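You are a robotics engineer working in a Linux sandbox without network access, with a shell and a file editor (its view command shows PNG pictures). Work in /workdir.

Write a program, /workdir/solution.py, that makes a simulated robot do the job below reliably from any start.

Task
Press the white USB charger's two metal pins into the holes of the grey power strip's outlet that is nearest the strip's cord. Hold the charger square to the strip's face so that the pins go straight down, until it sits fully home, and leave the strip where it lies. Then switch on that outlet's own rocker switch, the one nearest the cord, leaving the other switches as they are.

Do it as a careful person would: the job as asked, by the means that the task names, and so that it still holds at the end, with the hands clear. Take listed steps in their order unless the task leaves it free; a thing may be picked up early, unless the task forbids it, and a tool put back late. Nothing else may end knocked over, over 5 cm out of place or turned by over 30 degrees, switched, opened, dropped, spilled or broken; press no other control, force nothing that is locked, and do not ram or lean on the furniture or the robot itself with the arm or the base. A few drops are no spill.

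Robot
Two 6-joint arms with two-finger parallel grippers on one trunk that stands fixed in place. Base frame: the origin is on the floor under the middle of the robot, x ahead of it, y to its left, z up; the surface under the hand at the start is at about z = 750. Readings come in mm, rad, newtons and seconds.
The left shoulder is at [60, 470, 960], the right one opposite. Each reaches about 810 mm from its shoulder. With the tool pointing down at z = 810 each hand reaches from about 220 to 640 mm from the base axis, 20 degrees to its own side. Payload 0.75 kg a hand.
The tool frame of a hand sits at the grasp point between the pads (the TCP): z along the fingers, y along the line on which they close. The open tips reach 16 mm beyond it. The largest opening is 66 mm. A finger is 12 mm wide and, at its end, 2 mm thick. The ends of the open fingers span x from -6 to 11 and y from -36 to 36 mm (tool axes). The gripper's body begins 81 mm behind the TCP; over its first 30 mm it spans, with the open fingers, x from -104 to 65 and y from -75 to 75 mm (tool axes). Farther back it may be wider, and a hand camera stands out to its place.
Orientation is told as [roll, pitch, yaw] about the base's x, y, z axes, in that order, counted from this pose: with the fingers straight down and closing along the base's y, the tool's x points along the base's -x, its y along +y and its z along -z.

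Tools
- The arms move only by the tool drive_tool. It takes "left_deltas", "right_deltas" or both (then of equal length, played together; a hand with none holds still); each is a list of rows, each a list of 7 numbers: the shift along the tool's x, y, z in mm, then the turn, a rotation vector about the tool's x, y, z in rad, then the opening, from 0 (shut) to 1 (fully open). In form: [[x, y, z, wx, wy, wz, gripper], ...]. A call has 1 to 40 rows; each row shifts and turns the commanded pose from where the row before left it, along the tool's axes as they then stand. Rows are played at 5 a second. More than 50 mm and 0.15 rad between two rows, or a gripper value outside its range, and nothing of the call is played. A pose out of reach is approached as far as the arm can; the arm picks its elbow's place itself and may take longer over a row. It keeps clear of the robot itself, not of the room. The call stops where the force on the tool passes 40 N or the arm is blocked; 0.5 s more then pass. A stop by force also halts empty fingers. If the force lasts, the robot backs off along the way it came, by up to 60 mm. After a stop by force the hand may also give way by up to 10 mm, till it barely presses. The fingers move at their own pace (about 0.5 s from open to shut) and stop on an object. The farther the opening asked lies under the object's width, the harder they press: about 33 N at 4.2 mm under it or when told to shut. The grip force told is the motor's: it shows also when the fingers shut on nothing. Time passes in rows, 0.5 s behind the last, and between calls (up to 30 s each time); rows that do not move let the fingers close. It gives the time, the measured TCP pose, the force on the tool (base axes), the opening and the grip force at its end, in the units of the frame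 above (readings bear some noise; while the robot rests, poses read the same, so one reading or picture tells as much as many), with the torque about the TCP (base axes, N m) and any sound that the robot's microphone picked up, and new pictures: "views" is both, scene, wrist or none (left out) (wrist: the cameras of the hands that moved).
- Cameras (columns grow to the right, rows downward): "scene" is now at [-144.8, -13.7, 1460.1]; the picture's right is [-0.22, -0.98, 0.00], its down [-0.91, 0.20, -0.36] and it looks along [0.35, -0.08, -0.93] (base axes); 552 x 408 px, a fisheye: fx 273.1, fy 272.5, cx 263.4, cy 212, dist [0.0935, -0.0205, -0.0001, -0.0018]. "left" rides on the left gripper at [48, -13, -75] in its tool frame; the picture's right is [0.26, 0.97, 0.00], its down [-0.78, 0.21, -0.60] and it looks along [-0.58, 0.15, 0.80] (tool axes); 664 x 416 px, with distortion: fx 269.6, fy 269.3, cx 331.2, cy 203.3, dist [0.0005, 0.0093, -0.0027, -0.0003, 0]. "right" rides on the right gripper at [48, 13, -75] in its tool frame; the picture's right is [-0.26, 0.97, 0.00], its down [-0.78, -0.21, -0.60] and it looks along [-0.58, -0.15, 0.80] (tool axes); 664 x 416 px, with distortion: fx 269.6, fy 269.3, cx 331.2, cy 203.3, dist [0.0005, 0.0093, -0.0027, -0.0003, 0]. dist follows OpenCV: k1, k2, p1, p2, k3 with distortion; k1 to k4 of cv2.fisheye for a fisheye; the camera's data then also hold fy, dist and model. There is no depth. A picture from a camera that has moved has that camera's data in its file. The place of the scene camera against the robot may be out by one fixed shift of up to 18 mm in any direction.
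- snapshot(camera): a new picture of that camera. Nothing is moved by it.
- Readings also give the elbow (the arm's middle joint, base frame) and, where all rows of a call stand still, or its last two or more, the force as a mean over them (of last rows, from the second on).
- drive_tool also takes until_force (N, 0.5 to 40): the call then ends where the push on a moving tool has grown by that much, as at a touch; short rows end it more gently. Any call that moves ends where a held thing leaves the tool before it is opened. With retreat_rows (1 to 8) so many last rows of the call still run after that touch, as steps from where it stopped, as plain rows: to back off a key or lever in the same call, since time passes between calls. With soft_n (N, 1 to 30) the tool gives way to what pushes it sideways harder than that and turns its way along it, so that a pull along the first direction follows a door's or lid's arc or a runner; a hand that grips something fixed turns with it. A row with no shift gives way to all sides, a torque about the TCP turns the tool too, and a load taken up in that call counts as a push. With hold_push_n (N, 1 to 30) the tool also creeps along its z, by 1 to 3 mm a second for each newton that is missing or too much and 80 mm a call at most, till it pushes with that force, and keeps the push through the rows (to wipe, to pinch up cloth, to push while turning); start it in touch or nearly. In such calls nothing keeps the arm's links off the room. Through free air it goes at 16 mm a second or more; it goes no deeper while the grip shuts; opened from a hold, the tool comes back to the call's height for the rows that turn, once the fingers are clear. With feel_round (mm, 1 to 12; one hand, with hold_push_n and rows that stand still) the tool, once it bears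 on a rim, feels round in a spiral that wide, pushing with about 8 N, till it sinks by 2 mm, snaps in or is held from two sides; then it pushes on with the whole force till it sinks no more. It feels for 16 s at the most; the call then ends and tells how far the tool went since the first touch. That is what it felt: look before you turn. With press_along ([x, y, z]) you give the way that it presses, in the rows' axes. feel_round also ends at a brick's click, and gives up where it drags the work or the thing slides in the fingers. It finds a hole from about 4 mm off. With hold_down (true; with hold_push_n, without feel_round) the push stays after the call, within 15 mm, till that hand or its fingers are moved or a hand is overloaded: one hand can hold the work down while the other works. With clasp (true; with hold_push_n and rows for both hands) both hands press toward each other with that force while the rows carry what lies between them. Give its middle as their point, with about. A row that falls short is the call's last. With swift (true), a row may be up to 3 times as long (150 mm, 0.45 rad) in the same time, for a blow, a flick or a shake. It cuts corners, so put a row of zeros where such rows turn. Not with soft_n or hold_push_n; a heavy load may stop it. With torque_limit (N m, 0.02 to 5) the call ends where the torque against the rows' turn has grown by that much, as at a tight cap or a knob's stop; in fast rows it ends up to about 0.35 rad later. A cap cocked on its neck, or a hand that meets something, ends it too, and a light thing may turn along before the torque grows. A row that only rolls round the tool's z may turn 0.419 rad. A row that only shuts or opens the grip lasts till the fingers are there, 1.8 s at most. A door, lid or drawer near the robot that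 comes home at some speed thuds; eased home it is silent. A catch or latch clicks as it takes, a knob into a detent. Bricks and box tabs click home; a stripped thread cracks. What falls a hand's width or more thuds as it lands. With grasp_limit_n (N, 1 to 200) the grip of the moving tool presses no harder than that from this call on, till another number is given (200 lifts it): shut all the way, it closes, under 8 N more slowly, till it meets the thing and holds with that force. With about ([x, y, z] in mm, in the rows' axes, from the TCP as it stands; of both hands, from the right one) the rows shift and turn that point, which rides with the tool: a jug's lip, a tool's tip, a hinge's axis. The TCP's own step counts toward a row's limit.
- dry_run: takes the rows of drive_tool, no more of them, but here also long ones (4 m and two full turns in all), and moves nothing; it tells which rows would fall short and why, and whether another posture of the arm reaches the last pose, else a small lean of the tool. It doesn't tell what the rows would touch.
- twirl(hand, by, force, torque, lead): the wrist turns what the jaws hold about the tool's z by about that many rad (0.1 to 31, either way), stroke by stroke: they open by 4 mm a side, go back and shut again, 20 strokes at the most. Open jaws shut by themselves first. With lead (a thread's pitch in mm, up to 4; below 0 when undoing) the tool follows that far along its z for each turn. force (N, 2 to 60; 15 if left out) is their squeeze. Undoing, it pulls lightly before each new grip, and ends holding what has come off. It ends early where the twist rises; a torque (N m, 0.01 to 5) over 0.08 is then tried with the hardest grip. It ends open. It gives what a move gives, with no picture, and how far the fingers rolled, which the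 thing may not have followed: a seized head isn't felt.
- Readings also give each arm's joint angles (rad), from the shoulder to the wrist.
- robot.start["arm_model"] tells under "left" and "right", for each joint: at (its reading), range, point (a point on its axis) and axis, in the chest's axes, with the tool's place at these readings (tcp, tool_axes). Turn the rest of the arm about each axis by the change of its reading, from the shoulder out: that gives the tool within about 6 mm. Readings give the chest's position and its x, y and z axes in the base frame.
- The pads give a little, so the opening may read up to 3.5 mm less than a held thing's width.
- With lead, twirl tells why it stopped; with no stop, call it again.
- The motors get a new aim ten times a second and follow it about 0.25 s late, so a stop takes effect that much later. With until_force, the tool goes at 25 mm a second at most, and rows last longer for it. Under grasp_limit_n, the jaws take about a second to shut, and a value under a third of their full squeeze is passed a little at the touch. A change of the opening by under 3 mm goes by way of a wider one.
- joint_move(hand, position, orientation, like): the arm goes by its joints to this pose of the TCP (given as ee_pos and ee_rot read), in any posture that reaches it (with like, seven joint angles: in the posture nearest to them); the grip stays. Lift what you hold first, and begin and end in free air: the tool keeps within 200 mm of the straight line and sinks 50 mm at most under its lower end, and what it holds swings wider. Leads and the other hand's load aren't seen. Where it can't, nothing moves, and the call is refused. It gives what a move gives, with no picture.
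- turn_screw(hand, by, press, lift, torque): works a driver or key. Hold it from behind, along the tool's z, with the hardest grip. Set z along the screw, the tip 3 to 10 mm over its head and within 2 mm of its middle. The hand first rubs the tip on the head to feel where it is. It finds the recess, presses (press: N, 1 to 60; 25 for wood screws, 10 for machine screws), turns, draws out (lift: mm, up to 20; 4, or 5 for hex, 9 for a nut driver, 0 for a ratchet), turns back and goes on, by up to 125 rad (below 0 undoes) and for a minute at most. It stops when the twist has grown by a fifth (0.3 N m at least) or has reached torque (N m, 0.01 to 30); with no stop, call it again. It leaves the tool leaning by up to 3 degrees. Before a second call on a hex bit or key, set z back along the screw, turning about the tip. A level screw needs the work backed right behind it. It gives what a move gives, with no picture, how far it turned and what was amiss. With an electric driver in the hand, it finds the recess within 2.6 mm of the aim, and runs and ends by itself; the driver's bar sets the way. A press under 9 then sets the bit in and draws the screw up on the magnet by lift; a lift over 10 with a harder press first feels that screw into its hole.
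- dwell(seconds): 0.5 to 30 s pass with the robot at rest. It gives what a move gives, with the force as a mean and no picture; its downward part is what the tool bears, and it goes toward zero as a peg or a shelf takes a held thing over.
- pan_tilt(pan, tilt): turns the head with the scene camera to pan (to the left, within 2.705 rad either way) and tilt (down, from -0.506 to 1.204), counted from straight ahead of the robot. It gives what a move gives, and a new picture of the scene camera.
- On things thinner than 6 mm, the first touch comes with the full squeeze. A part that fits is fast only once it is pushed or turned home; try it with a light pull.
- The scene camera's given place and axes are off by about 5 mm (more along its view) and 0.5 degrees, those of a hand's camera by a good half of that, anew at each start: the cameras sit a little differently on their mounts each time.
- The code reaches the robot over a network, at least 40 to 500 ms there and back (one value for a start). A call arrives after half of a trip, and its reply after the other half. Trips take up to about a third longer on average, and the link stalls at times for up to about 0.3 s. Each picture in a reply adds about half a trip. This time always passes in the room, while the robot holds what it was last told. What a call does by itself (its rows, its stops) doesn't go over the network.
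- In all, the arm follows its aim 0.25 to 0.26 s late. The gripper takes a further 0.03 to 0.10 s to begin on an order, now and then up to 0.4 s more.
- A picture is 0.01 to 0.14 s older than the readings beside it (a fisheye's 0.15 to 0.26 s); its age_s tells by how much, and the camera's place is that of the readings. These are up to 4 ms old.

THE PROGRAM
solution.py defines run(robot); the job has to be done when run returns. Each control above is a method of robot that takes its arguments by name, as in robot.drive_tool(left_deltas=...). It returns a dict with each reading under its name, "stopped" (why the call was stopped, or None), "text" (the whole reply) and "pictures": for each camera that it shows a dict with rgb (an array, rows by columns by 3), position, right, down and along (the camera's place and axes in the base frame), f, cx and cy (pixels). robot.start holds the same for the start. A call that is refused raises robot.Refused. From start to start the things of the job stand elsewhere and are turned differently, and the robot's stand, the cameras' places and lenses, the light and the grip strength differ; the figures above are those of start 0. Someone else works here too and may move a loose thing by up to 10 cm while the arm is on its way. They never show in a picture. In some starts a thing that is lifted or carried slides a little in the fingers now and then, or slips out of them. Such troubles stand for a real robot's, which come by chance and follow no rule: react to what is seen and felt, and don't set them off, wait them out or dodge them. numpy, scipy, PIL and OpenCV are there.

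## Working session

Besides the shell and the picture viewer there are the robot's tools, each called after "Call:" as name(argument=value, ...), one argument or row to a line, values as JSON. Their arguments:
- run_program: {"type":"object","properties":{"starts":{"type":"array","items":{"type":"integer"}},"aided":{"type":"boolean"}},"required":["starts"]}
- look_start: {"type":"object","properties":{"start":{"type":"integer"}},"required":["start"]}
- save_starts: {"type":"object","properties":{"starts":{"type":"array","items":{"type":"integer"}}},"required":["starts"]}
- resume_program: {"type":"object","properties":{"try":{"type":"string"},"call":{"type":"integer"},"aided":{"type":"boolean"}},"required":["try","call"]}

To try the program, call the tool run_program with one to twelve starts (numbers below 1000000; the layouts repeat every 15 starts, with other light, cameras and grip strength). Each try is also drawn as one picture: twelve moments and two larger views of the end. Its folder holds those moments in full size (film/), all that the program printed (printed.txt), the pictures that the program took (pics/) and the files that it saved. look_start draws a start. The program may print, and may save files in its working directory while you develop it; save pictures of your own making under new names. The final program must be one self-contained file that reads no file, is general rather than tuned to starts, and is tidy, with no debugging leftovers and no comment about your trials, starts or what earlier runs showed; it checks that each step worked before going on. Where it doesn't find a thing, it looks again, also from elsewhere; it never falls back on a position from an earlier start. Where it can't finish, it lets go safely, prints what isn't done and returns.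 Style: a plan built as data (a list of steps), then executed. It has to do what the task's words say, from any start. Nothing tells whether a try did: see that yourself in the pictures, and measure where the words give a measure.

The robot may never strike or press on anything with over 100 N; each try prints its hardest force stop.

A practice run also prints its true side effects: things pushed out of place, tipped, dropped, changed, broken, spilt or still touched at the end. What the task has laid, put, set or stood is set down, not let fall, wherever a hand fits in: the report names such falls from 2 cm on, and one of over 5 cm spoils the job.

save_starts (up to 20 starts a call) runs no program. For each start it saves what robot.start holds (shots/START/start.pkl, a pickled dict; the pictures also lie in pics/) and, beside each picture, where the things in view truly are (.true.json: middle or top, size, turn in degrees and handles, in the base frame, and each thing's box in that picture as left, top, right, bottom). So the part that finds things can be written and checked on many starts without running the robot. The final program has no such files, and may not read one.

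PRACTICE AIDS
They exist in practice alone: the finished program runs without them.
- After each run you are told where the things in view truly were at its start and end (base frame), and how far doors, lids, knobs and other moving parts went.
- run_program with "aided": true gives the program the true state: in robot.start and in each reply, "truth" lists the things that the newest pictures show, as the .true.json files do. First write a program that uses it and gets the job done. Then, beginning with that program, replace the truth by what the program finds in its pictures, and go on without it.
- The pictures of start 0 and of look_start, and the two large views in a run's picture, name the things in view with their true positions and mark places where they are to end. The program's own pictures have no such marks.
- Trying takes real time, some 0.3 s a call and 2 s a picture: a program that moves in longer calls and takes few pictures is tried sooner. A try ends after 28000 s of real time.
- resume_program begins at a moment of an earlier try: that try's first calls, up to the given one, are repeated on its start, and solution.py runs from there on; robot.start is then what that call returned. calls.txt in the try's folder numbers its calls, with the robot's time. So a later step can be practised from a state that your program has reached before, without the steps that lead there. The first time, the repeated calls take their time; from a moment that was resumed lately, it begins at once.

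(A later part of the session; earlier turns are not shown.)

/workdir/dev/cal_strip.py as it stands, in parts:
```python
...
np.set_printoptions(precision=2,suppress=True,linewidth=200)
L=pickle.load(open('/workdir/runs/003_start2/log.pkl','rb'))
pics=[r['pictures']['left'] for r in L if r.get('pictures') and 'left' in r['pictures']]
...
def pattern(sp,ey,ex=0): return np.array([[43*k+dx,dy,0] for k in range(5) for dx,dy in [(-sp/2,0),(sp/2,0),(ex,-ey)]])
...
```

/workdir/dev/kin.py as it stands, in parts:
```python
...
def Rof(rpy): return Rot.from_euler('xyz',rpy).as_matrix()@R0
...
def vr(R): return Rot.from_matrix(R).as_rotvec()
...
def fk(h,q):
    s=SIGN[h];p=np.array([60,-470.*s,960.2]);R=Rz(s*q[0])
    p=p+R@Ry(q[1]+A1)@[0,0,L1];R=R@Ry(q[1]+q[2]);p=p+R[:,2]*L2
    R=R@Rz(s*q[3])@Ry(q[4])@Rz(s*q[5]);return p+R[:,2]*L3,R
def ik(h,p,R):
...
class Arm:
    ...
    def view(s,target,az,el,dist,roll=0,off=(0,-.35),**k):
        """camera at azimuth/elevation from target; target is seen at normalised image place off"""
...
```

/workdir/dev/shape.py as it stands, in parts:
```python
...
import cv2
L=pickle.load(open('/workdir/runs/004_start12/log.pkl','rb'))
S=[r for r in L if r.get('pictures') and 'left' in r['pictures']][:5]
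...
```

View /workdir/pics/a.png

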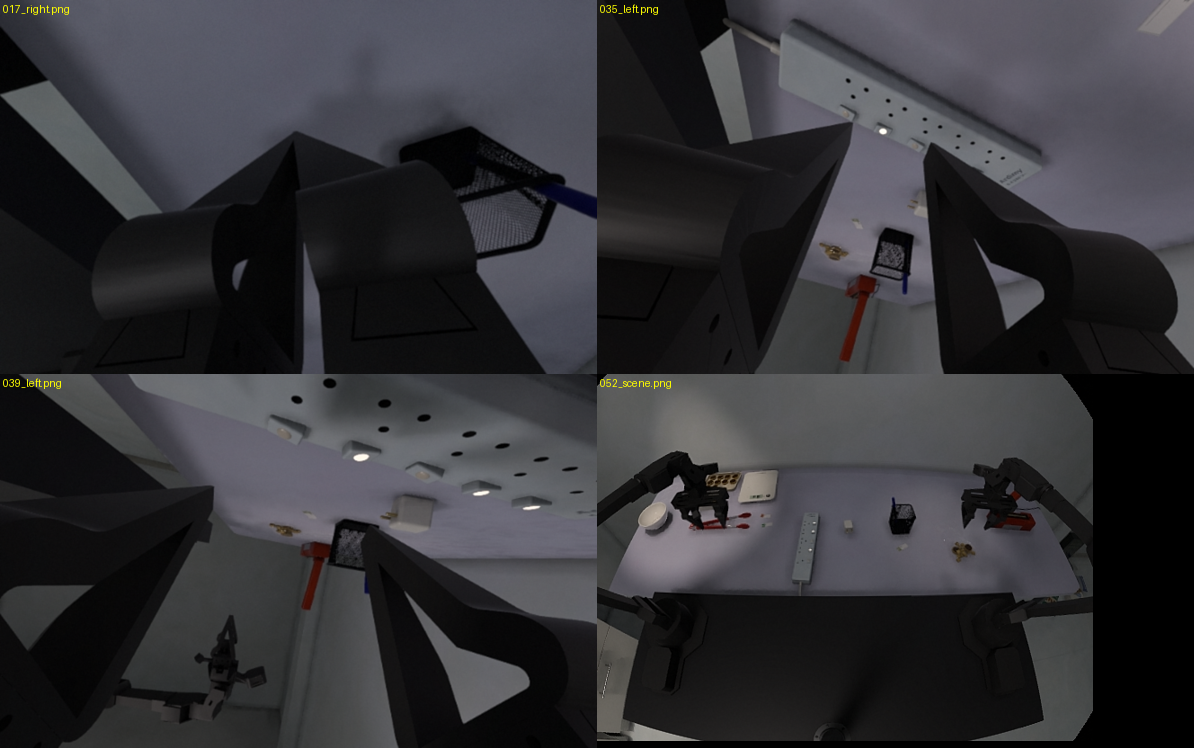

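```bash
cd /workdir
python3 - <<'EOF'
import sys; sys.path.insert(0,'/workdir/dev')
from kin import *
np.set_printoptions(precision=3,suppress=True,linewidth=200)
def jac(h,q):
    p,R=fk(h,q);J=np.zeros((6,6))
    for i in range(6):
        d=np.zeros(6);d[i]=1e-5;p1,R1=fk(h,q+d);J[:3,i]=(p1-p)/1e-5/1000;J[3:,i]=vr(R1@R.T)/1e-5
    return J
for run in ['003_start2','004_start12']:
  L=pickle.load(open(f'/workdir/runs/{run}/log.pkl','rb'))
  for h in ['left','right']:
    E=[];T=[]
    for r in L:
        if r['cmd'][0]!=h: continue
        q=ik(h,np.array(r[h+'_ee_pos']),Rof(r[h+'_ee_rot']));qc=ik(h,*r['cmd'][1:])
        E.append(qc-q);T.append(jac(h,q).T@np.r_[r[h+'_force'],r[h+'_torque']])
    E=np.array(E);T=np.array(T)
    if len(E)<8: continue
    print(run,h,len(E))
    for j in range(6):
        a=np.polyfit(E[:,j],T[:,j],1);print('  j',j+1,'K',a.round(2),'res',np.std(T[:,j]-np.polyval(a,E[:,j])).round(3),'err mrad',np.percentile(E[:,j]*1e3,[0,25,50,75,100]).round(1))
import cv2
c=L[-1]['pictures']['scene'];Rc=np.c_[c['right'],c['down'],c['along']]
K=np.array([[c['f'],0,c['cx']],[0,c['fy'],c['cy']],[0,0,1]])
def back(u,v,z):
    x=cv2.fisheye.undistortPoints(np.array([[[u,v]]],float),K,c['dist'])[0,0];d=Rc@[*x,1];return c['position']+d*(z-c['position'][2])/d[2]
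for u,v in [(263,243),(100,243),(450,243)]: print(back(u,v,833),back(u,v,800),back(u,v,750))
print(back(263,106,750))
c=pickle.load(open('/workdir/shots/10/start.pkl','rb'))['pictures']['scene'];Rc=np.c_[c['right'],c['down'],c['along']]
print(back(300,355,750),back(300,362,833))
EOF
```

```text
003_start2 left 8
  j 1 K [-84.53   0.39] res 0.527 err mrad [-4.2 -2.8  0.7  1.8  5.2]
  j 2 K [-13.05   0.09] res 1.34 err mrad [-27.8 -12.    2.5   8.1  12. ]
  j 3 K [-462.65    0.07] res 2.972 err mrad [-9.5 -5.6 -1.3  3.4 10. ]
  j 4 K [-25.63  -0.02] res 0.3 err mrad [-4.6 -2.4 -1.4 -0.9  4.6]
  j 5 K [-65.99   0.41] res 2.477 err mrad [-7.2 -4.4 -1.   3.7 14.7]
  j 6 K [3.59 0.01] res 0.041 err mrad [-10.4  -4.4  -2.9   0.6   1.5]
003_start2 right 51
  j 1 K [-84.69   0.27] res 0.366 err mrad [-4.1  0.6  2.4  3.7  6.4]
  j 2 K [-52.28   0.55] res 1.264 err mrad [-29.7 -21.3 -17.9 -12.5  13.3]
  j 3 K [-427.65   -0.25] res 1.892 err mrad [-10.2  -3.7   0.7   3.5   8.8]
  j 4 K [-2.15 -0.03] res 0.11 err mrad [-14.9 -11.6 -10.7  -9.    4.1]
  j 5 K [122.99  -0.6 ] res 1.439 err mrad [-10.6  -2.    0.3   2.6   8.8]
  j 6 K [-1.16  0.  ] res 0.05 err mrad [-6.9  6.1  8.   9.6 16.6]Traceback (most recent call last):
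  File "<stdin>", line 14, in <module>
KeyError: 'cmd'
```

```bash
cd /workdir; cat >> dev/kin.py <<'EOF'
def jac(h,q):
    p,R=fk(h,q);J=np.zeros((6,6))
    for i in range(6):
        d=np.zeros(6);d[i]=1e-5;p1,R1=fk(h,q+d);J[:3,i]=(p1-p)/1e-5/1000;J[3:,i]=vr(R1@R.T)/1e-5
    return J
EOF
python3 - <<'EOF'
import sys; sys.path.insert(0,'/workdir/dev')
from kin import *
np.set_printoptions(precision=3,suppress=True,linewidth=200)
for run in ['003_start2','004_start12']:
  L=pickle.load(open(f'/workdir/runs/{run}/log.pkl','rb'))
  for h in ['left','right']:
    A=[];F=[];E=[];T=[];Q=[]
    for r in L:
        if 'cmd' not in r or r['cmd'][0]!=h: continue
        q=ik(h,np.array(r[h+'_ee_pos']),Rof(r[h+'_ee_rot']));qc=ik(h,*r['cmd'][1:])
        E.append(qc-q);A.append(np.linalg.inv(jac(h,q).T)*(qc-q));F.append(np.r_[r[h+'_force'],r[h+'_torque']]);Q.append(q);T.append(jac(h,q).T@F[-1])
    if len(E)<10: continue
    A=np.array(A);F=np.array(F)
    for sl in [slice(0,3),slice(3,6)]:
        k=np.linalg.lstsq(A[:,sl].reshape(-1,6),F[:,sl].ravel(),rcond=None)[0];print(run,h,k,np.std(A[:,sl]@k-F[:,sl]),np.std(F[:,sl]))
    if h=='left':
        for e,t,q in zip(E,T,Q): print((e*1e3).round(1),t.round(2),q.round(3))
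import cv2
c=L[-1]['pictures']['scene'];Rc=np.c_[c['right'],c['down'],c['along']]
K=np.array([[c['f'],0,c['cx']],[0,c['fy'],c['cy']],[0,0,1]])
def back(u,v,z):
    x=cv2.fisheye.undistortPoints(np.array([[[u,v]]],float),K,c['dist'])[0,0];d=Rc@[*x,1];return c['position']+d*(z-c['position'][2])/d[2]
for u,v in [(263,243),(100,243),(450,243)]: print(back(u,v,833),back(u,v,800),back(u,v,750))
print(back(263,106,750))
for s,(u,v) in [(0,(300,175)),(3,(300,178))]:
  c=pickle.load(open(f'/workdir/shots/{s}/start.pkl','rb'))['pictures']['scene'];Rc=np.c_[c['right'],c['down'],c['along']]
  print(back(u,v,750),back(u,v,833))
EOF
```

```text
003_start2 right [-145.788 -124.454 -122.878  -65.531  -84.831   61.167] 3.7290085349706215 6.264235528761131
003_start2 right [-18.614  -8.626   3.163   1.034 -51.375  -0.091] 0.13623827842253033 0.2100444735032227
004_start12 left [ -76.633 -139.524 -164.547  -11.379  -65.562   17.862] 2.3689025409896174 6.204694438112844
004_start12 left [-40.239  -1.398 -17.264  -0.538 -32.598   1.482] 0.1319760017908916 0.2052118819715396
[  2.3 -24.1  10.   -6.9  -3.7   6.2] [ 0.51  0.09 -4.04  0.2  -2.3   0.01] [ 0.476 -0.153  1.859  0.007  1.453  0.472]
[ 3.9 11.9 -5.3  6.4 -8.8 -6.4] [ 1.5  -0.97  2.19 -0.77  2.24 -0.05] [ 0.497  0.263  1.715  1.185  1.057 -1.761]
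[  2.2 -21.3   1.8   0.7  -0.4  -0.1] [-0.46  0.53 -4.47 -0.33 -2.77  0.06] [ 0.956  0.259  1.786 -0.18   0.933  1.022]
[ -2.7 -22.7   7.3  -1.4  -4.6   0.8] [ 0.59  0.55 -4.07  0.06 -1.81 -0.05] [0.818 0.219 2.127 0.054 0.321 0.031]
[ -3.7  19.4 -15.6  -7.4   8.4   4.8] [ 1.64  0.12  3.69 -0.48  1.97 -0.06] [ 0.588  0.394  1.854  0.664  0.775 -1.481]
[ 4.9 13.9 -9.5 -4.6  6.5 11.1] [-0.29  1.75  5.65 -0.11  3.24 -0.  ] [ 0.794  0.524  1.375  0.033  1.307 -0.812]
[-5.8 10.2  9.8  2.7 -8.2 -3.7] [-0.34 -2.34 -1.49  0.39  0.29 -0.04] [ 0.486  0.619  1.536  0.713  1.205 -2.007]
[  4.4 -21.4  10.8  11.9  -7.7 -12.9] [-1.44  1.69 -3.    0.39 -0.67 -0.09] [ 0.626  0.303  2.26   1.813  0.368 -2.17 ]
[ 0.9 16.2 -4.  -3.3 -5.4  6.5] [-1.42 -0.02  3.99  0.77  2.04  0.04] [ 1.141  0.345  1.927 -0.794  0.796  1.825]
[ -2.9 -20.8  -8.3   0.4   4.9  -5.9] [ 0.66  3.32  1.93 -0.2  -0.48 -0.02] [ 0.576  0.16   1.85   0.328  1.016 -1.004]
[  0.5 -20.2  -2.6  -5.7   0.4   6. ] [ 0.02  2.38  0.48 -0.1  -0.91  0.04] [ 0.573  0.159  1.844  0.335  1.021 -1.016]
[  1.2 -19.8  -1.8  -6.6  -0.4   6.8] [-0.29  1.63 -0.85 -0.1  -1.29 -0.  ] [ 0.572  0.159  1.844  0.335  1.022 -1.016]
[ -3.   16.2  11.5  14.7  -2.4 -22.9] [-0.85 -2.77 -2.42  0.56  0.43 -0.06] [ 0.624  0.329  2.14   1.508  0.676 -2.218]
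[ -1.8  13.   10.2   9.7  -5.4 -15.5] [-0.07 -2.87 -2.1   0.48  0.83 -0.06] [ 0.623  0.361  2.144  1.552  0.678 -2.275]
[ -2.   15.7   8.7  13.9  -3.6 -19.7] [-1.13 -2.83 -2.42  0.61  0.43 -0.03] [ 0.624  0.387  2.146  1.585  0.676 -2.319]
[ -4.7  14.4  -0.7  10.1  -0.1 -13. ] [ 1.89 -0.8   2.86 -0.68  1.48  0.07] [ 0.621  0.393  2.146  1.578  0.675 -2.317]
[ -2.4  13.   -1.3  12.2   1.1 -12.5] [ 1.87 -0.81  3.19 -0.82  1.27  0.04] [ 0.614  0.399  2.136  1.566  0.677 -2.31 ]
[  2.3   7.8   8.8  18.7  -2.  -20.1] [-0.43 -1.51 -0.81  0.1   0.21 -0.09] [ 0.614  0.4    2.136  1.57   0.677 -2.31 ]
[  1.4   3.8  10.2  14.4  -2.5 -20.2] [-1.51 -1.07 -2.34  0.53 -0.42 -0.08] [ 0.62   0.399  2.144  1.585  0.675 -2.318]
[ -4.4   0.3  10.3  14.3   0.4 -19.1] [-0.11 -0.89 -2.47  0.59 -0.31 -0.05] [ 0.619  0.399  2.151  1.583  0.676 -2.325]
[ -4.7  -3.6  10.8  12.    3.4 -18.1] [-0.58 -0.44 -2.46  0.63 -0.87 -0.04] [ 0.612  0.4    2.158  1.583  0.677 -2.331]
[  1.4   0.1   3.2  12.4  -0.1 -12. ] [ 0.01 -0.11  0.21 -0.18  0.01 -0.1 ] [ 0.613  0.399  2.158  1.585  0.677 -2.332]
[ 1.   3.8 -3.6  7.8 -4.  -8.7] [ 0.53  0.    1.7  -0.58  0.68 -0.09] [ 0.62   0.399  2.158  1.591  0.677 -2.33 ]
[  0.9 -24.7  -0.9   3.5  -4.7  -1.2] [ 0.09  4.07  2.67 -0.64 -0.71  0.06] [ 0.621  0.398  2.155  1.558  0.677 -2.289]
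[  0.8 -22.7  -2.3   4.3  -1.9  -2.3] [-0.08  3.94  2.52 -0.64 -0.88  0.02] [ 0.621  0.368  2.154  1.519  0.675 -2.239]
[ -0.1 -14.6  -7.6  -9.5   5.7   8.2] [ 0.21  2.19  1.6   0.21 -0.94 -0.03] [ 0.528 -0.248  1.96   0.01   1.446  0.52 ]
[191.536   0.772 833.   ] [207.837   0.817 800.   ] [232.536   0.885 750.   ]
[182.985 465.614 833.   ] [198.847 489.56  800.   ] [222.88  525.842 750.   ]
[ 179.207 -548.301  833.   ] [ 194.874 -576.488  800.   ] [ 218.612 -619.197  750.   ]
[901.7     1.088 750.   ]
[ 216.777 -205.053  750.   ] [ 174.514 -182.687  833.   ]
[238.819 116.935 750.   ] [193.278 106.797 833.   ]
```

```bash
cd /workdir
python3 - <<'EOF'
import sys; sys.path.insert(0,'/workdir/dev')
from kin import *
import cv2,json
np.set_printoptions(precision=3,suppress=True,linewidth=200)
def proj(c,X):
    Rc=np.c_[c['right'],c['down'],c['along']];Y=(X-c['position'])@Rc;K=np.array([[c['f'],0,c['cx']],[0,c['fy'],c['cy']],[0,0,1]])
    Y=Y[Y[:,2]>50]
    if len(Y)==0: return np.zeros((0,2))
    f=cv2.fisheye.projectPoints if c['model']=='fisheye' else cv2.projectPoints
    return f(Y[:,None],np.zeros(3),np.zeros(3),K,c['dist'])[0][:,0]
xs,ys=np.meshgrid(np.arange(260,700,4.),np.arange(-350,350,4.));G=np.c_[xs.ravel(),ys.ravel(),750+0*xs.ravel()]
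def stat(c):
    s=cv2.GaussianBlur(c['rgb'].astype(np.float32),(0,0),1)+4;u=proj(c,G).round().astype(int);h,w=s.shape[:2]
    u=u[(u[:,0]>=0)&(u[:,0]<w)&(u[:,1]>=0)&(u[:,1]<h)];v=s[u[:,1],u[:,0]];L=v.mean(1);v=v[L>.55*np.percentile(L,90)]
    W=np.log(v[:,0]/v[:,2]);g=np.log(v[:,0]/v[:,1])
    fin=np.percentile(s[330:400,520:600].mean(2),[50,98]) if w>600 else 0
    return f'W{np.median(W):.3f}+-{np.subtract(*np.percentile(W,[75,25]))/1.35:.3f} G{np.median(g):.3f} L{np.median(v.mean(1)):.0f} f{np.round(fin)}'
for s in range(15):
    r=pickle.load(open(f'shots/{s}/start.pkl','rb'));print(s,' | '.join(stat(c) for c in r['pictures'].values()))
L=pickle.load(open('/workdir/runs/004_start12/log.pkl','rb'))
for r in [r for r in L if r.get('pictures') and 'left' in r['pictures']][5:20:2]: print(stat(r['pictures']['left']))
L=pickle.load(open('/workdir/runs/003_start2/log.pkl','rb'))
for r in [r for r in L if r.get('pictures') and 'right' in r['pictures']][::2]: print(stat(r['pictures']['right']))
EOF
```

```text
0 W-0.173+-0.019 G-0.035 L92 f0 | W-0.132+-0.020 G-0.019 L105 f[ 21. 105.] | W-0.171+-0.018 G-0.039 L91 f[ 77. 150.]
1 W-0.133+-0.011 G-0.021 L96 f0 | W-0.119+-0.011 G-0.011 L124 f[ 21. 120.] | W-0.011+-0.012 G0.052 L85 f[ 95. 139.]
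2 W0.053+-0.007 G0.081 L116 f0 | W-0.031+-0.008 G0.027 L122 f[ 22. 118.] | W-0.012+-0.011 G0.049 L103 f[ 93. 113.]
3 W0.032+-0.008 G0.064 L108 f0 | W-0.050+-0.015 G0.005 L19 f[ 14. 117.] | W0.008+-0.018 G0.050 L89 f[66. 84.]
4 W-0.126+-0.017 G-0.023 L98 f0 | W-0.164+-0.016 G-0.045 L112 f[ 20. 106.] | W-0.229+-0.011 G-0.090 L94 f[ 99. 115.]
5 W-0.094+-0.012 G-0.017 L108 f0 | W-0.051+-0.009 G0.013 L104 f[ 20. 100.] | W0.029+-0.014 G0.061 L84 f[ 78. 125.]
6 W-0.186+-0.025 G-0.030 L114 f0 | W-0.159+-0.020 G-0.027 L123 f[ 23. 105.] | W-0.151+-0.013 G-0.020 L100 f[ 95. 151.]
7 W-0.216+-0.019 G-0.034 L113 f0 | W-0.200+-0.016 G-0.052 L124 f[ 21. 114.] | W-0.161+-0.013 G-0.022 L102 f[106. 136.]
8 W-0.124+-0.019 G-0.006 L97 f0 | W-0.095+-0.016 G-0.005 L95 f[18. 92.] | W-0.253+-0.016 G-0.085 L99 f[ 66. 140.]
9 W-0.048+-0.017 G-0.005 L112 f0 | W-0.091+-0.007 G-0.020 L120 f[ 11. 100.] | W-0.090+-0.018 G-0.012 L98 f[ 17. 134.]
10 W-0.170+-0.017 G-0.058 L97 f0 | W-0.116+-0.015 G-0.035 L129 f[ 21. 117.] | W-0.031+-0.016 G0.027 L94 f[ 98. 123.]
11 W-0.188+-0.023 G-0.080 L107 f0 | W-0.193+-0.014 G-0.088 L116 f[ 10. 107.] | W-0.133+-0.014 G-0.040 L95 f[ 79. 135.]
12 W-0.083+-0.022 G0.016 L92 f0 | W-0.117+-0.004 G0.003 L110 f[14. 98.] | W-0.081+-0.018 G0.027 L94 f[ 14. 151.]
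13 W-0.058+-0.012 G-0.009 L108 f0 | W-0.120+-0.009 G-0.049 L106 f[10. 95.] | W-0.067+-0.014 G-0.011 L78 f[12. 89.]
14 W-0.111+-0.026 G0.006 L93 f0 | W-0.131+-0.027 G-0.005 L107 f[17. 99.] | W-0.144+-0.015 G-0.020 L97 f[ 13. 130.]
W-0.084+-0.017 G0.024 L106 f[ 18. 173.]
W-0.074+-0.026 G0.023 L114 f[ 15. 109.]
W-0.073+-0.023 G0.021 L119 f[30. 82.]
W-0.078+-0.024 G0.025 L103 f[ 17. 114.]
W-0.089+-0.016 G0.020 L101 f[108. 110.]
W-0.076+-0.027 G0.023 L117 f[ 13. 116.]
W-0.073+-0.027 G0.022 L112 f[ 13. 109.]
W-0.074+-0.028 G0.022 L110 f[ 12. 106.]
W-0.031+-0.012 G0.028 L123 f[ 25. 124.]
W-0.029+-0.016 G0.028 L138 f[ 28. 151.]
W-0.025+-0.018 G0.028 L128 f[23. 81.]
W-0.029+-0.008 G0.026 L145 f[ 26. 132.]
```

```bash
cd /workdir; mkdir -p src; cat > src/a_head.py <<'EOF'
"""Plug the USB charger into the outlet nearest the strip's cord and switch that outlet on.

The arms calibrate themselves on the strip's hole pattern. The charger is then found, laid handy
if need be, taken with a leaning hand, turned pins down and steered into the holes by the hand's
camera. Lengths are in mm, angles in rad, poses are 4 x 4 matrices in the base frame.

Strip frame: origin on the face, between the two pin holes of the outlet nearest the cord; x away
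from the cord, y away from the rockers, z up. Charger frame: origin between the roots of the pins,
z toward its back; it coincides with the strip frame when the charger is home.
"""
from collections import namedtuple
from itertools import product

import cv2
import numpy as np
from scipy.ndimage import distance_transform_edt, gaussian_filter1d, map_coordinates
from scipy.optimize import least_squares
from scipy.spatial.transform import Rotation

X, Y, Z = np.eye(3)
DEG = np.pi / 180
TABLE_Z = 750.0

STRIP_HEIGHT = 33.0
STRIP_BOX = ((-77, -50.5, -STRIP_HEIGHT), (235, 13.5, 0))
ROCKERS_BOX = ((-10, -43, 0), (182, -31, 5))
CORD_BOX = ((-120, -28, -STRIP_HEIGHT), (-77, -9, -8))
OUTLET_PITCH = 43.0
HOLES = np.array([(OUTLET_PITCH * k + x, y, 0) for k in range(5)
                  for x, y in ((-9.5, 0), (9.5, 0), (0, -15))])
LAMPS = np.array([(OUTLET_PITCH * k, -37, 3.5) for k in range(5)])
STRIP_MIDDLE = np.mean(STRIP_BOX, axis=0) * (1, 1, 0)

BODY_MIDDLE = np.array([0, -6.6, 20.0])
BODY_HALF = np.array([16, 19, 20.0])
BODY_ROUNDING = 5.5
PIN_X, PIN_LENGTH, PIN_RADIUS = 9.5, 13.0, 1.75

FULL_GAP = 66.0
PLATFORM_BOX = ((-400, -700, 0), (195, 700, 838))
WORK_AREA = ((200, -420), (760, 460))


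class Trouble(Exception):
    """A step did not give the result that it checks for."""


# ---------------------------------------------------------------- geometry

def pose(rotation=np.eye(3), position=(0, 0, 0)):
    rotation, position = np.asarray(rotation, float), np.asarray(position, float)
    result = np.zeros(np.broadcast_shapes(rotation.shape[:-2], position.shape[:-1]) + (4, 4))
    result[..., :3, :3], result[..., :3, 3], result[..., 3, 3] = rotation, position, 1
    return result


def shift(vector):
    return pose(position=vector)


def turn(vector):
    vector = np.asarray(vector, float)
    matrices = Rotation.from_rotvec(vector.reshape(-1, 3)).as_matrix()
    return pose(matrices.reshape(vector.shape[:-1] + (3, 3)))


def spin(axis, angle):
    return turn(np.multiply.outer(angle, axis))


def inv(frame):
    rotation = np.swapaxes(frame[..., :3, :3], -1, -2)
    return pose(rotation, -(rotation @ frame[..., :3, 3:])[..., 0])


def carry(frame, points):
    """Points of a frame, told in the frame's parent."""
    points = np.asarray(points, float)
    if points.ndim == 1:
        return frame[..., :3, :3] @ points + frame[..., :3, 3]
    return points @ np.swapaxes(frame[..., :3, :3], -1, -2) + frame[..., None, :3, 3]


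def pack(frame):
    """A pose as six numbers: shift, then rotation vector."""
    turns = Rotation.from_matrix(frame[..., :3, :3].reshape(-1, 3, 3)).as_rotvec()
    return np.concatenate([frame[..., :3, 3], turns.reshape(frame.shape[:-2] + (3,))], axis=-1)


def unpack(six):
    return shift(six[..., :3]) @ turn(six[..., 3:])


def norm(vectors):
    return np.linalg.norm(vectors, axis=-1)


def unit(vectors):
    return vectors / norm(vectors)[..., None]


def apart(first, second):
    """Distance and angle between two poses."""
    six = pack(inv(first) @ second)
    return norm(six[..., :3]), norm(six[..., 3:])


def facing(z, y):
    """The orientation with this z axis whose y axis lies nearest to the given one."""
    z = unit(np.asarray(z, float))
    x = unit(np.cross(y, z))
    return pose(np.stack([x, np.cross(z, x), z], axis=-1))


def flat_pose(x, y, z, heading):
    return shift((x, y, z)) @ spin(Z, heading)


def heading_of(frame):
    return np.arctan2(frame[1, 0], frame[0, 0])


def box_corners(box):
    return np.array(list(product(*np.transpose(box))), float)


def box_distance(points, box):
    low, high = np.asarray(box, float)
    beyond = np.maximum(low - points, points - high)
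    return norm(np.maximum(beyond, 0)) + np.minimum(beyond.max(axis=-1), 0)


def body_distance(points):
    """Distance from the charger's rounded body, for points in the charger frame."""
    core = BODY_HALF - BODY_ROUNDING
    return box_distance(points, (BODY_MIDDLE - core, BODY_MIDDLE + core)) - BODY_ROUNDING


def resting(up, middle, heading):
    """Pose of the charger with its direction `up` on top and the body's middle at that place."""
    level = inv(facing(up, Y if abs(up[2]) > 0.5 else Z))
    return shift(middle) @ spin(Z, heading) @ level @ shift(-BODY_MIDDLE)


EOF
cat > src/b_vision.py <<'EOF'
# ---------------------------------------------------------------- pictures

def camera_place(data):
    axes = np.column_stack([data["right"], data["down"], data["along"]])
    return pose(Rotation.from_matrix(axes).as_matrix(), data["position"])


def disc(size):
    return cv2.getStructuringElement(cv2.MORPH_ELLIPSE, (size, size))


def sample(image, pixels):
    return map_coordinates(image, [pixels[..., 1], pixels[..., 0]], order=1, mode="nearest")


class Picture:
    """A picture, its camera, and colour maps told against the table's colour.

    `warm` (log red/blue) is raised on the charger and much more on its pins; `pink` (log
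    red/green) is lowered on the strip. Neither is changed much by shadows.
    """

    DARK = 42

    def __init__(self, data, place, tone=None):
        self.data, self.place = data, place
        self.rgb = np.asarray(data["rgb"], np.float32)
        self.focal = np.array([data["f"], data.get("fy", data["f"])])
        self.centre = np.array([data["cx"], data["cy"]])
        soft = cv2.GaussianBlur(self.rgb, (0, 0), 0.8) + 4
        self.light = soft.mean(axis=2)
        warm, pink = np.log(soft[..., 0] / soft[..., 2]), np.log(soft[..., 0] / soft[..., 1])
        self.tone = self._table_tone(warm, pink) if tone is None else tone
        self.warm, self.pink = warm - self.tone[0], pink - self.tone[1]

    def _table_tone(self, warm, pink):
        (x0, y0), (x1, y1) = WORK_AREA
        grid = np.array(list(product(range(x0 + 40, x1, 8), range(y0, y1, 8), [TABLE_Z])))
        pixels = self.see(grid)
        pixels = pixels[self.shows(pixels)]
        pixels = pixels[sample(self.light, pixels) > 1.3 * self.DARK]
        if len(pixels) < 100:
            raise Trouble("too little of the table is in view")
        return np.median(sample(warm, pixels)), np.median(sample(pink, pixels))

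    def project(self, points):
        """Pixels of points given in the camera's frame."""
        x, y = np.moveaxis(points[..., :2] / np.maximum(points[..., 2:], 1.0), -1, 0)
        k, r2 = self.data.get("dist", np.zeros(5)), x * x + y * y
        if self.data.get("model") == "fisheye":
            radius = np.sqrt(r2) + 1e-9
            angle = np.arctan(radius)
            scale = angle * np.polyval([*k[3::-1], 1], angle ** 2) / radius
            bent = x * scale, y * scale
        else:
            scale = 1 + r2 * (k[0] + r2 * (k[1] + r2 * k[4]))
            bent = (x * scale + 2 * k[2] * x * y + k[3] * (r2 + 2 * x * x),
                    y * scale + 2 * k[3] * x * y + k[2] * (r2 + 2 * y * y))
        return np.clip(np.stack(bent, axis=-1), -8, 8) * self.focal + self.centre

    def see(self, points):
        """Pixels of points given in the base frame."""
        return self.project(carry(inv(self.place), points))

    def shows(self, pixels, border=3):
        size = np.array(self.light.shape[::-1])
        return np.all((pixels >= border) & (pixels < size - border), axis=-1)

    def on_level(self, pixels, z):
        """Where the rays through these pixels meet the level z."""
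        rays = np.concatenate([(pixels - self.centre) / self.focal, np.ones((len(pixels), 1))], 1)
        for _ in range(8):
            rays[:, :2] += (pixels - self.project(rays)) / self.focal
        rays = rays @ self.place[:3, :3].T
        eye = self.place[:3, 3]
        return eye + rays * (z - eye[2]) / np.minimum(rays[:, 2:], -0.02)

    def cover(self, pixels):
        """Mask of the convex hull of these pixels."""
        mask = np.zeros(self.light.shape, np.uint8)
        cv2.fillConvexPoly(mask, cv2.convexHull(np.round(pixels * 8).astype(np.int32)), 1, shift=3)
        return mask


def blobs(mask):
    """The pixels of each connected part of a mask."""
    count, labels = cv2.connectedComponents(mask.astype(np.uint8))
    rows, columns = np.nonzero(labels)
    pixels, owner = np.column_stack([columns, rows]), labels[rows, columns]
    return [pixels[owner == k] for k in range(1, count)]


# ---------------------------------------------------------------- finding the strip

Sighting = namedtuple("Sighting", "pose spread holes")


def dark_spots(picture):
    """Centres of the small dark spots that lie on a bright, even ground."""
    ground = cv2.morphologyEx(picture.light, cv2.MORPH_CLOSE, disc(25))
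    depth = 1 - picture.light / ground
    _, labels, stats, _ = cv2.connectedComponentsWithStats((depth > 0.3).astype(np.uint8))
    spots = []
    for label, (x, y, width, height, area) in enumerate(stats):
        if not (3 <= area and 0.4 * width * height <= area and max(width, height) < 28
                and picture.shows(np.array([(x, y), (x + width, y + height)])).all()):
            continue
        window = np.s_[y - 3:y + height + 3, x - 3:x + width + 3]
        near = cv2.dilate((labels[window] == label).astype(np.uint8), disc(5))
        around = picture.light[window][cv2.dilate(near, disc(3)) > near]
        level = np.median(around)
        if level < picture.DARK or np.percentile(around, 5) < 0.72 * level:
            continue
        moments = cv2.moments(np.maximum(0.88 - picture.light[window] / level, 0) * near)
        if moments["m00"] > 1:
            spots.append((x - 3 + moments["m10"] / moments["m00"],
                          y - 3 + moments["m01"] / moments["m00"]))
    return np.reshape(spots, (-1, 2))


def strip_guesses(points):
    """Level poses of the strip that lay most holes on these points, the best first."""
    flat, model = points[:, 0] + 1j * points[:, 1], HOLES[:, 0] + 1j * HOLES[:, 1]
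    steps = (flat[None] - flat[:, None]) / OUTLET_PITCH
    first, second = np.nonzero(abs(np.log(abs(steps) + 1e-9)) < 0.25)
    scale = np.repeat(steps[first, second], 12)
    origin = np.repeat(flat[first], 12) - scale * np.tile(model[:12], len(first))
    laid = origin[:, None] + scale[:, None] * model
    misses = np.minimum(abs(laid[..., None] - flat).min(axis=2), 7).sum(axis=1)
    guesses = []
    for k in np.argsort(misses):
        if all(abs(laid[k] - other).max() > 15 for other, _ in guesses):
            guesses.append((laid[k], flat_pose(origin[k].real, origin[k].imag, points[0, 2],
                                               np.angle(scale[k]))))
        if len(guesses) == 8:
            break
    return guesses


def fit_strip(picture, spots, guess, laid):
    """Fits the hole pattern to the spots, beginning with the holes laid at the given pixels."""
    start = inv(picture.place) @ guess
    six = np.zeros(6)
    for reach in (8, 4, 2, 1, 0.5):
        gaps = norm(laid[:, None] - spots)
        nearest = gaps.argmin(axis=1)
        used = (gaps.min(axis=1) < reach) & (gaps.argmin(axis=0)[nearest] == np.arange(len(laid)))
        if used.sum() < 6 or np.ptp(HOLES[used, 1]) == 0:
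            return None

        def misses(six):
            seen = picture.project(carry(start @ unpack(six), HOLES[used]))
            return np.concatenate([(seen - spots[nearest[used]]).ravel(), 0.3 * six[3:]])

        fit = least_squares(misses, six, loss="soft_l1", f_scale=reach / 3, x_scale="jac")
        six = fit.x
        laid = picture.project(carry(start @ unpack(six), HOLES))
    spread = np.linalg.inv(fit.jac.T @ fit.jac) * 0.1 ** 2
    return Sighting(start @ unpack(six), spread, used)


def sight_strip(picture, level, expected=None):
    """The strip's pose in the camera's frame, from its holes, or None."""
    spots = dark_spots(picture)
    points = picture.on_level(spots, level)
    near = norm(points - picture.place[:3, 3]) < 600
    spots, points = spots[near], points[near]
    if len(spots) < 6:
        return None
    best, best_score = None, 5.5
    for laid, guess in strip_guesses(points):
        laid = np.column_stack([laid.real, laid.imag, np.full(len(laid), level)])
        sighting = fit_strip(picture, spots, guess, picture.see(laid))
        if sighting is None or (picture.place @ sighting.pose)[2, 2] < np.cos(14 * DEG):
            continue
        pixels = picture.project(carry(sighting.pose, HOLES))
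        blank = (~sighting.holes & picture.shows(pixels, 10) & (sample(picture.warm, pixels) < 0.05)
                 & (sample(picture.light, pixels) > 1.5 * picture.DARK))
        score = sighting.holes.sum() - blank.sum()
        if expected is not None and apart(expected, picture.place @ sighting.pose)[0] < 15:
            score += 1.5
        if score > best_score:
            best, best_score = sighting, score
    return best


def lamps_lit(picture, strip):
    """For each rocker's lamp True or False, or None where it is not in view."""
    states = []
    for lamp in LAMPS:
        ring = lamp + 4.5 * spin(Z, np.arange(12) * 30 * DEG)[:, :3, 0]
        pixels = picture.see(carry(strip, ring))
        if not picture.shows(pixels).all() or sample(picture.light, pixels).min() < picture.DARK:
            states.append(None)
        else:
            states.append(bool(np.percentile(picture.light[picture.cover(pixels) > 0], 85) > 215))
    return states


# ---------------------------------------------------------------- finding the charger

Match = namedtuple("Match", "pose body pins")


def charger_parts():
    """Points on the charger's three convex parts: the body and the two pins."""
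    k = np.arange(400) + 0.5
    height, around = 1 - k / 200, np.pi * (1 + 5 ** 0.5) * k
    radius = np.sqrt(1 - height ** 2)
    ball = np.column_stack([radius * np.cos(around), radius * np.sin(around), height])
    body = BODY_MIDDLE + np.sign(ball) * (BODY_HALF - BODY_ROUNDING) + BODY_ROUNDING * ball
    pin = np.where(ball[:, 2:] < 0, PIN_RADIUS * (ball + Z) - PIN_LENGTH * Z,
                   PIN_RADIUS * ball * (1, 1, 0))
    return body, pin - PIN_X * X, pin + PIN_X * X


PARTS = charger_parts()
UPS = (Y, -Y, X, -X, -Z)


def outline(picture, charger, with_pins):
    """Visible points of the charger's outline, their outward normals, and which are on pins."""
    eye = inv(charger)[:3, 3]
    found = []
    for index, part in enumerate(PARTS if with_pins else PARTS[:1]):
        pixels = picture.project(carry(charger, part))
        hull = cv2.convexHull(pixels.astype(np.float32), returnPoints=False)[:, 0]
        hull = np.append(hull, hull[0])
        sides = np.diff(pixels[hull], axis=0)
        walked = np.concatenate([[0], np.cumsum(norm(sides))])
        steps = np.arange(0, walked[-1], 1.5 if index else 2.5)
        points = np.column_stack([np.interp(steps, walked, axis) for axis in part[hull].T])
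        normals = unit(sides[np.searchsorted(walked, steps, "right") - 1][:, ::-1] * (1, -1))
        if index:
            rays = points[:, None] + unit(eye - points)[:, None] * np.arange(0, 50, 2.0)[:, None]
            clear = body_distance(rays).min(axis=1) > 0.8
            points, normals = points[clear], normals[clear]
        found.append((points, normals, np.full(len(points), index > 0)))
    return [np.concatenate(column) for column in zip(*found)]


def find_edges(picture, pixels, normals, on_pin, reach, held):
    """Offsets along the normals to the charger's edge, which were found, and which could be."""
    offsets = np.arange(-reach - 2.5, reach + 2.6, 0.25)
    lines = pixels[:, None] + normals[:, None] * offsets[:, None]
    lines = lines + np.multiply.outer((-1.2, 0, 1.2), normals[:, None, ::-1] * (1, -1))
    warm, light = (sample(image, lines).mean(axis=0) for image in (picture.warm, picture.light))
    lit = np.clip(light / picture.DARK * 2.5 - 1.7, 0, 1)
    inside = np.where(on_pin[:, None], np.clip((warm - 0.17) / 0.3, 0, 1),
                      np.clip(warm / 0.09, 0, 1) * lit)
    drop = -4 * gaussian_filter1d(inside, 3.5, axis=1, order=1)
    drop[:, abs(offsets) > reach] = 0
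    best = drop.argmax(axis=1)
    found = drop.max(axis=1) > 0.08
    if reach <= 2:
        colour = np.stack([sample(picture.rgb[..., c], lines).mean(axis=0) for c in range(3)], -1)
        slope = 4 * gaussian_filter1d(colour, 2.5, axis=1, order=1)
        strength = norm(slope) + 3 * abs(slope[..., 0] - slope[..., 2])
        strength[:, abs(offsets) > reach] = 0
        peak = strength.argmax(axis=1)
        sharp = ~on_pin & (strength.max(axis=1) > 7) & (abs(offsets[peak]) < reach)
        best, found = np.where(sharp, peak, best), found | sharp
    open_view = picture.shows(pixels, 4) & (on_pin | (warm.max(axis=1) < 0.35))
    open_view &= (light.min(axis=1) > 0.85 * picture.DARK) | (held & ~on_pin)
    open_view |= on_pin & picture.shows(pixels, 4) & (light[:, -1] > picture.DARK)
    return offsets[best], found & open_view, open_view


def fit_charger(picture, guess, slack, held=False, with_pins=True, reaches=(10, 7, 5, 3, 2, 2, 2)):
    """Draws the charger's outline onto the picture's edges; poses are in the camera's frame.

    `slack` tells how far the guess may be off along and about the charger's axes. The match tells
    which share of the body's outline, and how many points of the pins', lie on an edge.
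    """
    middle = shift(BODY_MIDDLE)
    charger, firmness = guess, np.diag(1 / np.asarray(slack, float) ** 2)
    for reach in reaches:
        if carry(charger, BODY_MIDDLE)[2] < 45 or not picture.shows(
                picture.project(carry(charger, BODY_MIDDLE))):
            return Match(guess, 0, 0)
        points, normals, on_pin = outline(picture, charger, with_pins)
        pixels = picture.project(carry(charger, points))
        offsets, found, open_view = find_edges(picture, pixels, normals, on_pin, reach, held)
        edges = pixels + normals * offsets[:, None]
        for _ in range(4):
            seen = carry(charger, points)
            misses = np.sum((edges - picture.project(seen)) * normals, axis=1)
            pull = np.column_stack([normals, -np.sum(normals * seen[:, :2], axis=1) / seen[:, 2]])
            pull = pull * picture.focal[0] / seen[:, 2:] @ charger[:3, :3]
            slopes = np.hstack([pull, np.cross(points - BODY_MIDDLE, pull)])
            weights = found * (1 + on_pin) / (1 + (misses / (0.3 * reach)) ** 2) / reach
            strayed = pack(inv(guess @ middle) @ charger @ middle)
            step = np.linalg.solve(slopes.T * weights @ slopes + firmness,
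                                   slopes.T @ (weights * misses) - firmness @ strayed)
            charger = charger @ middle @ unpack(step) @ inv(middle)
    hit = found & (abs(misses) < 1.1)
    body = hit[~on_pin].sum() / max(open_view[~on_pin].sum(), 0.6 * (~on_pin).sum())
    return Match(charger, body, hit[on_pin].sum() / max(open_view[on_pin].sum(), 8))


def colour_score(picture, charger):
    """How well the colours inside the charger's outline bear out this pose (camera's frame)."""
    body, *pins = (picture.project(carry(charger, part[::5])) for part in PARTS)
    body = picture.cover(body) > 0
    pins = (picture.cover(pins[0]) | picture.cover(pins[1])) > 0
    if inv(charger)[2, 3] > 0:
        pins &= ~body
    score = 0.0
    for mask, level, weight in ((body & ~pins, 0.05, 1), (pins, 0.25, 5)):
        warm = picture.warm[mask][picture.light[mask] > picture.DARK]
        score += weight * np.clip(warm / level - 1, -1, 1).sum()
    return score


def resting_slack(up, tilt, height):
    upright = abs(up) > 0.5
    return np.concatenate([np.where(upright, height, 20), np.where(upright, 0.5, tilt)])


def sight_charger(picture, near, supports):
    """Pose of the charger that lies on one of the supporting levels near that place, or None."""
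    mask = (picture.warm > 0.06) & (picture.light > picture.DARK)
    found = []
    for blob in blobs(cv2.morphologyEx(mask.astype(np.uint8), cv2.MORPH_OPEN, disc(9))):
        pixel = blob.mean(axis=0)[None]
        middle = picture.on_level(pixel, supports[0] + 19)[0]
        area = len(blob) * (carry(inv(picture.place), middle)[2] / picture.focal[0]) ** 2
        if 700 < area < 5000 and norm(middle[:2] - near[:2]) < 130:
            found.append((norm(middle[:2] - near[:2]), pixel))
    for _, pixel in sorted(found, key=lambda item: item[0])[:3]:
        matches = []
        for level, up in product(supports, UPS):
            middle = picture.on_level(pixel, level + abs(up) @ BODY_HALF)[0]
            guesses = inv(picture.place) @ resting(up, middle, np.arange(0, 360, 12) * DEG)
            scores = [colour_score(picture, guess) for guess in guesses]
            for k in np.argsort(scores)[-3:]:
                matches.append(fit_charger(picture, guesses[k], resting_slack(up, 0.02, 1.0)))
        matches.sort(key=lambda match: -match.body - 0.5 * match.pins)
        matches += [fit_charger(picture, match.pose, (20, 20, 20, 0.5, 0.5, 0.5))
                    for match in matches[:6] if matches[0].body < 0.8 or matches[0].pins < 0.6]
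        best = max(matches, key=lambda match: match.body + 0.5 * match.pins)
        if best.body > 0.6 and best.pins > 0.4:
            return picture.place @ best.pose
    return None


EOF
cat > src/c_room.py <<'EOF'
# ---------------------------------------------------------------- the table from above

def on_table(picture, level, cell=4):
    """A grid over the work area on that level, and its pixels."""
    (x0, y0), (x1, y1) = WORK_AREA
    x, y = np.meshgrid(np.arange(x0, x1, cell), np.arange(y0, y1, cell), indexing="ij")
    grid = np.stack([x, y, np.full(x.shape, level)], axis=-1).astype(float)
    return grid, picture.see(grid)


def patches(picture, mask, level):
    """Middle, width and length of each patch of a mask, laid out on that level."""
    grid, pixels = on_table(picture, level)
    laid = cv2.morphologyEx((sample(mask.astype(np.float32), pixels) > 0.5).astype(np.uint8),
                            cv2.MORPH_OPEN, disc(4))
    for blob in blobs(laid):
        points = grid[blob[:, 1], blob[:, 0]]
        yield (points.mean(axis=0), *np.sqrt(12 * abs(np.linalg.eigvalsh(np.cov(points[:, :2].T)))))


def spot_strip(scene, level):
    """Rough middle of the strip's face in the scene picture, or None."""
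    mask = (cv2.blur(scene.pink, (3, 3)) < -0.04) & (scene.light > scene.DARK)
    fits = [(abs(width - 64) + abs(length - 312) / 3, middle)
            for middle, width, length in patches(scene, mask, level) if width > 35 and length > 150]
    return min(fits, key=lambda fit: fit[0])[1] if fits else None


def spot_chargers(scene, level):
    """Rough places of the patches in the scene picture that may be the charger, likeliest first."""
    warm = scene.warm - cv2.medianBlur(
        np.clip(scene.warm * 500 + 128, 0, 255).astype(np.uint8), 41) / 500 + 128 / 500
    mask = (warm > 0.055) & (scene.light > scene.DARK)
    fits = []
    for middle, width, length in patches(scene, mask, level):
        pixels = scene.see(middle + box_corners(((-6, -6, 0), (6, 6, 0))))
        if 15 < width and length < 90 and np.median(sample(warm, pixels)) < 0.3:
            fits.append((abs(width - 42) + abs(length - 52) / 2, middle))
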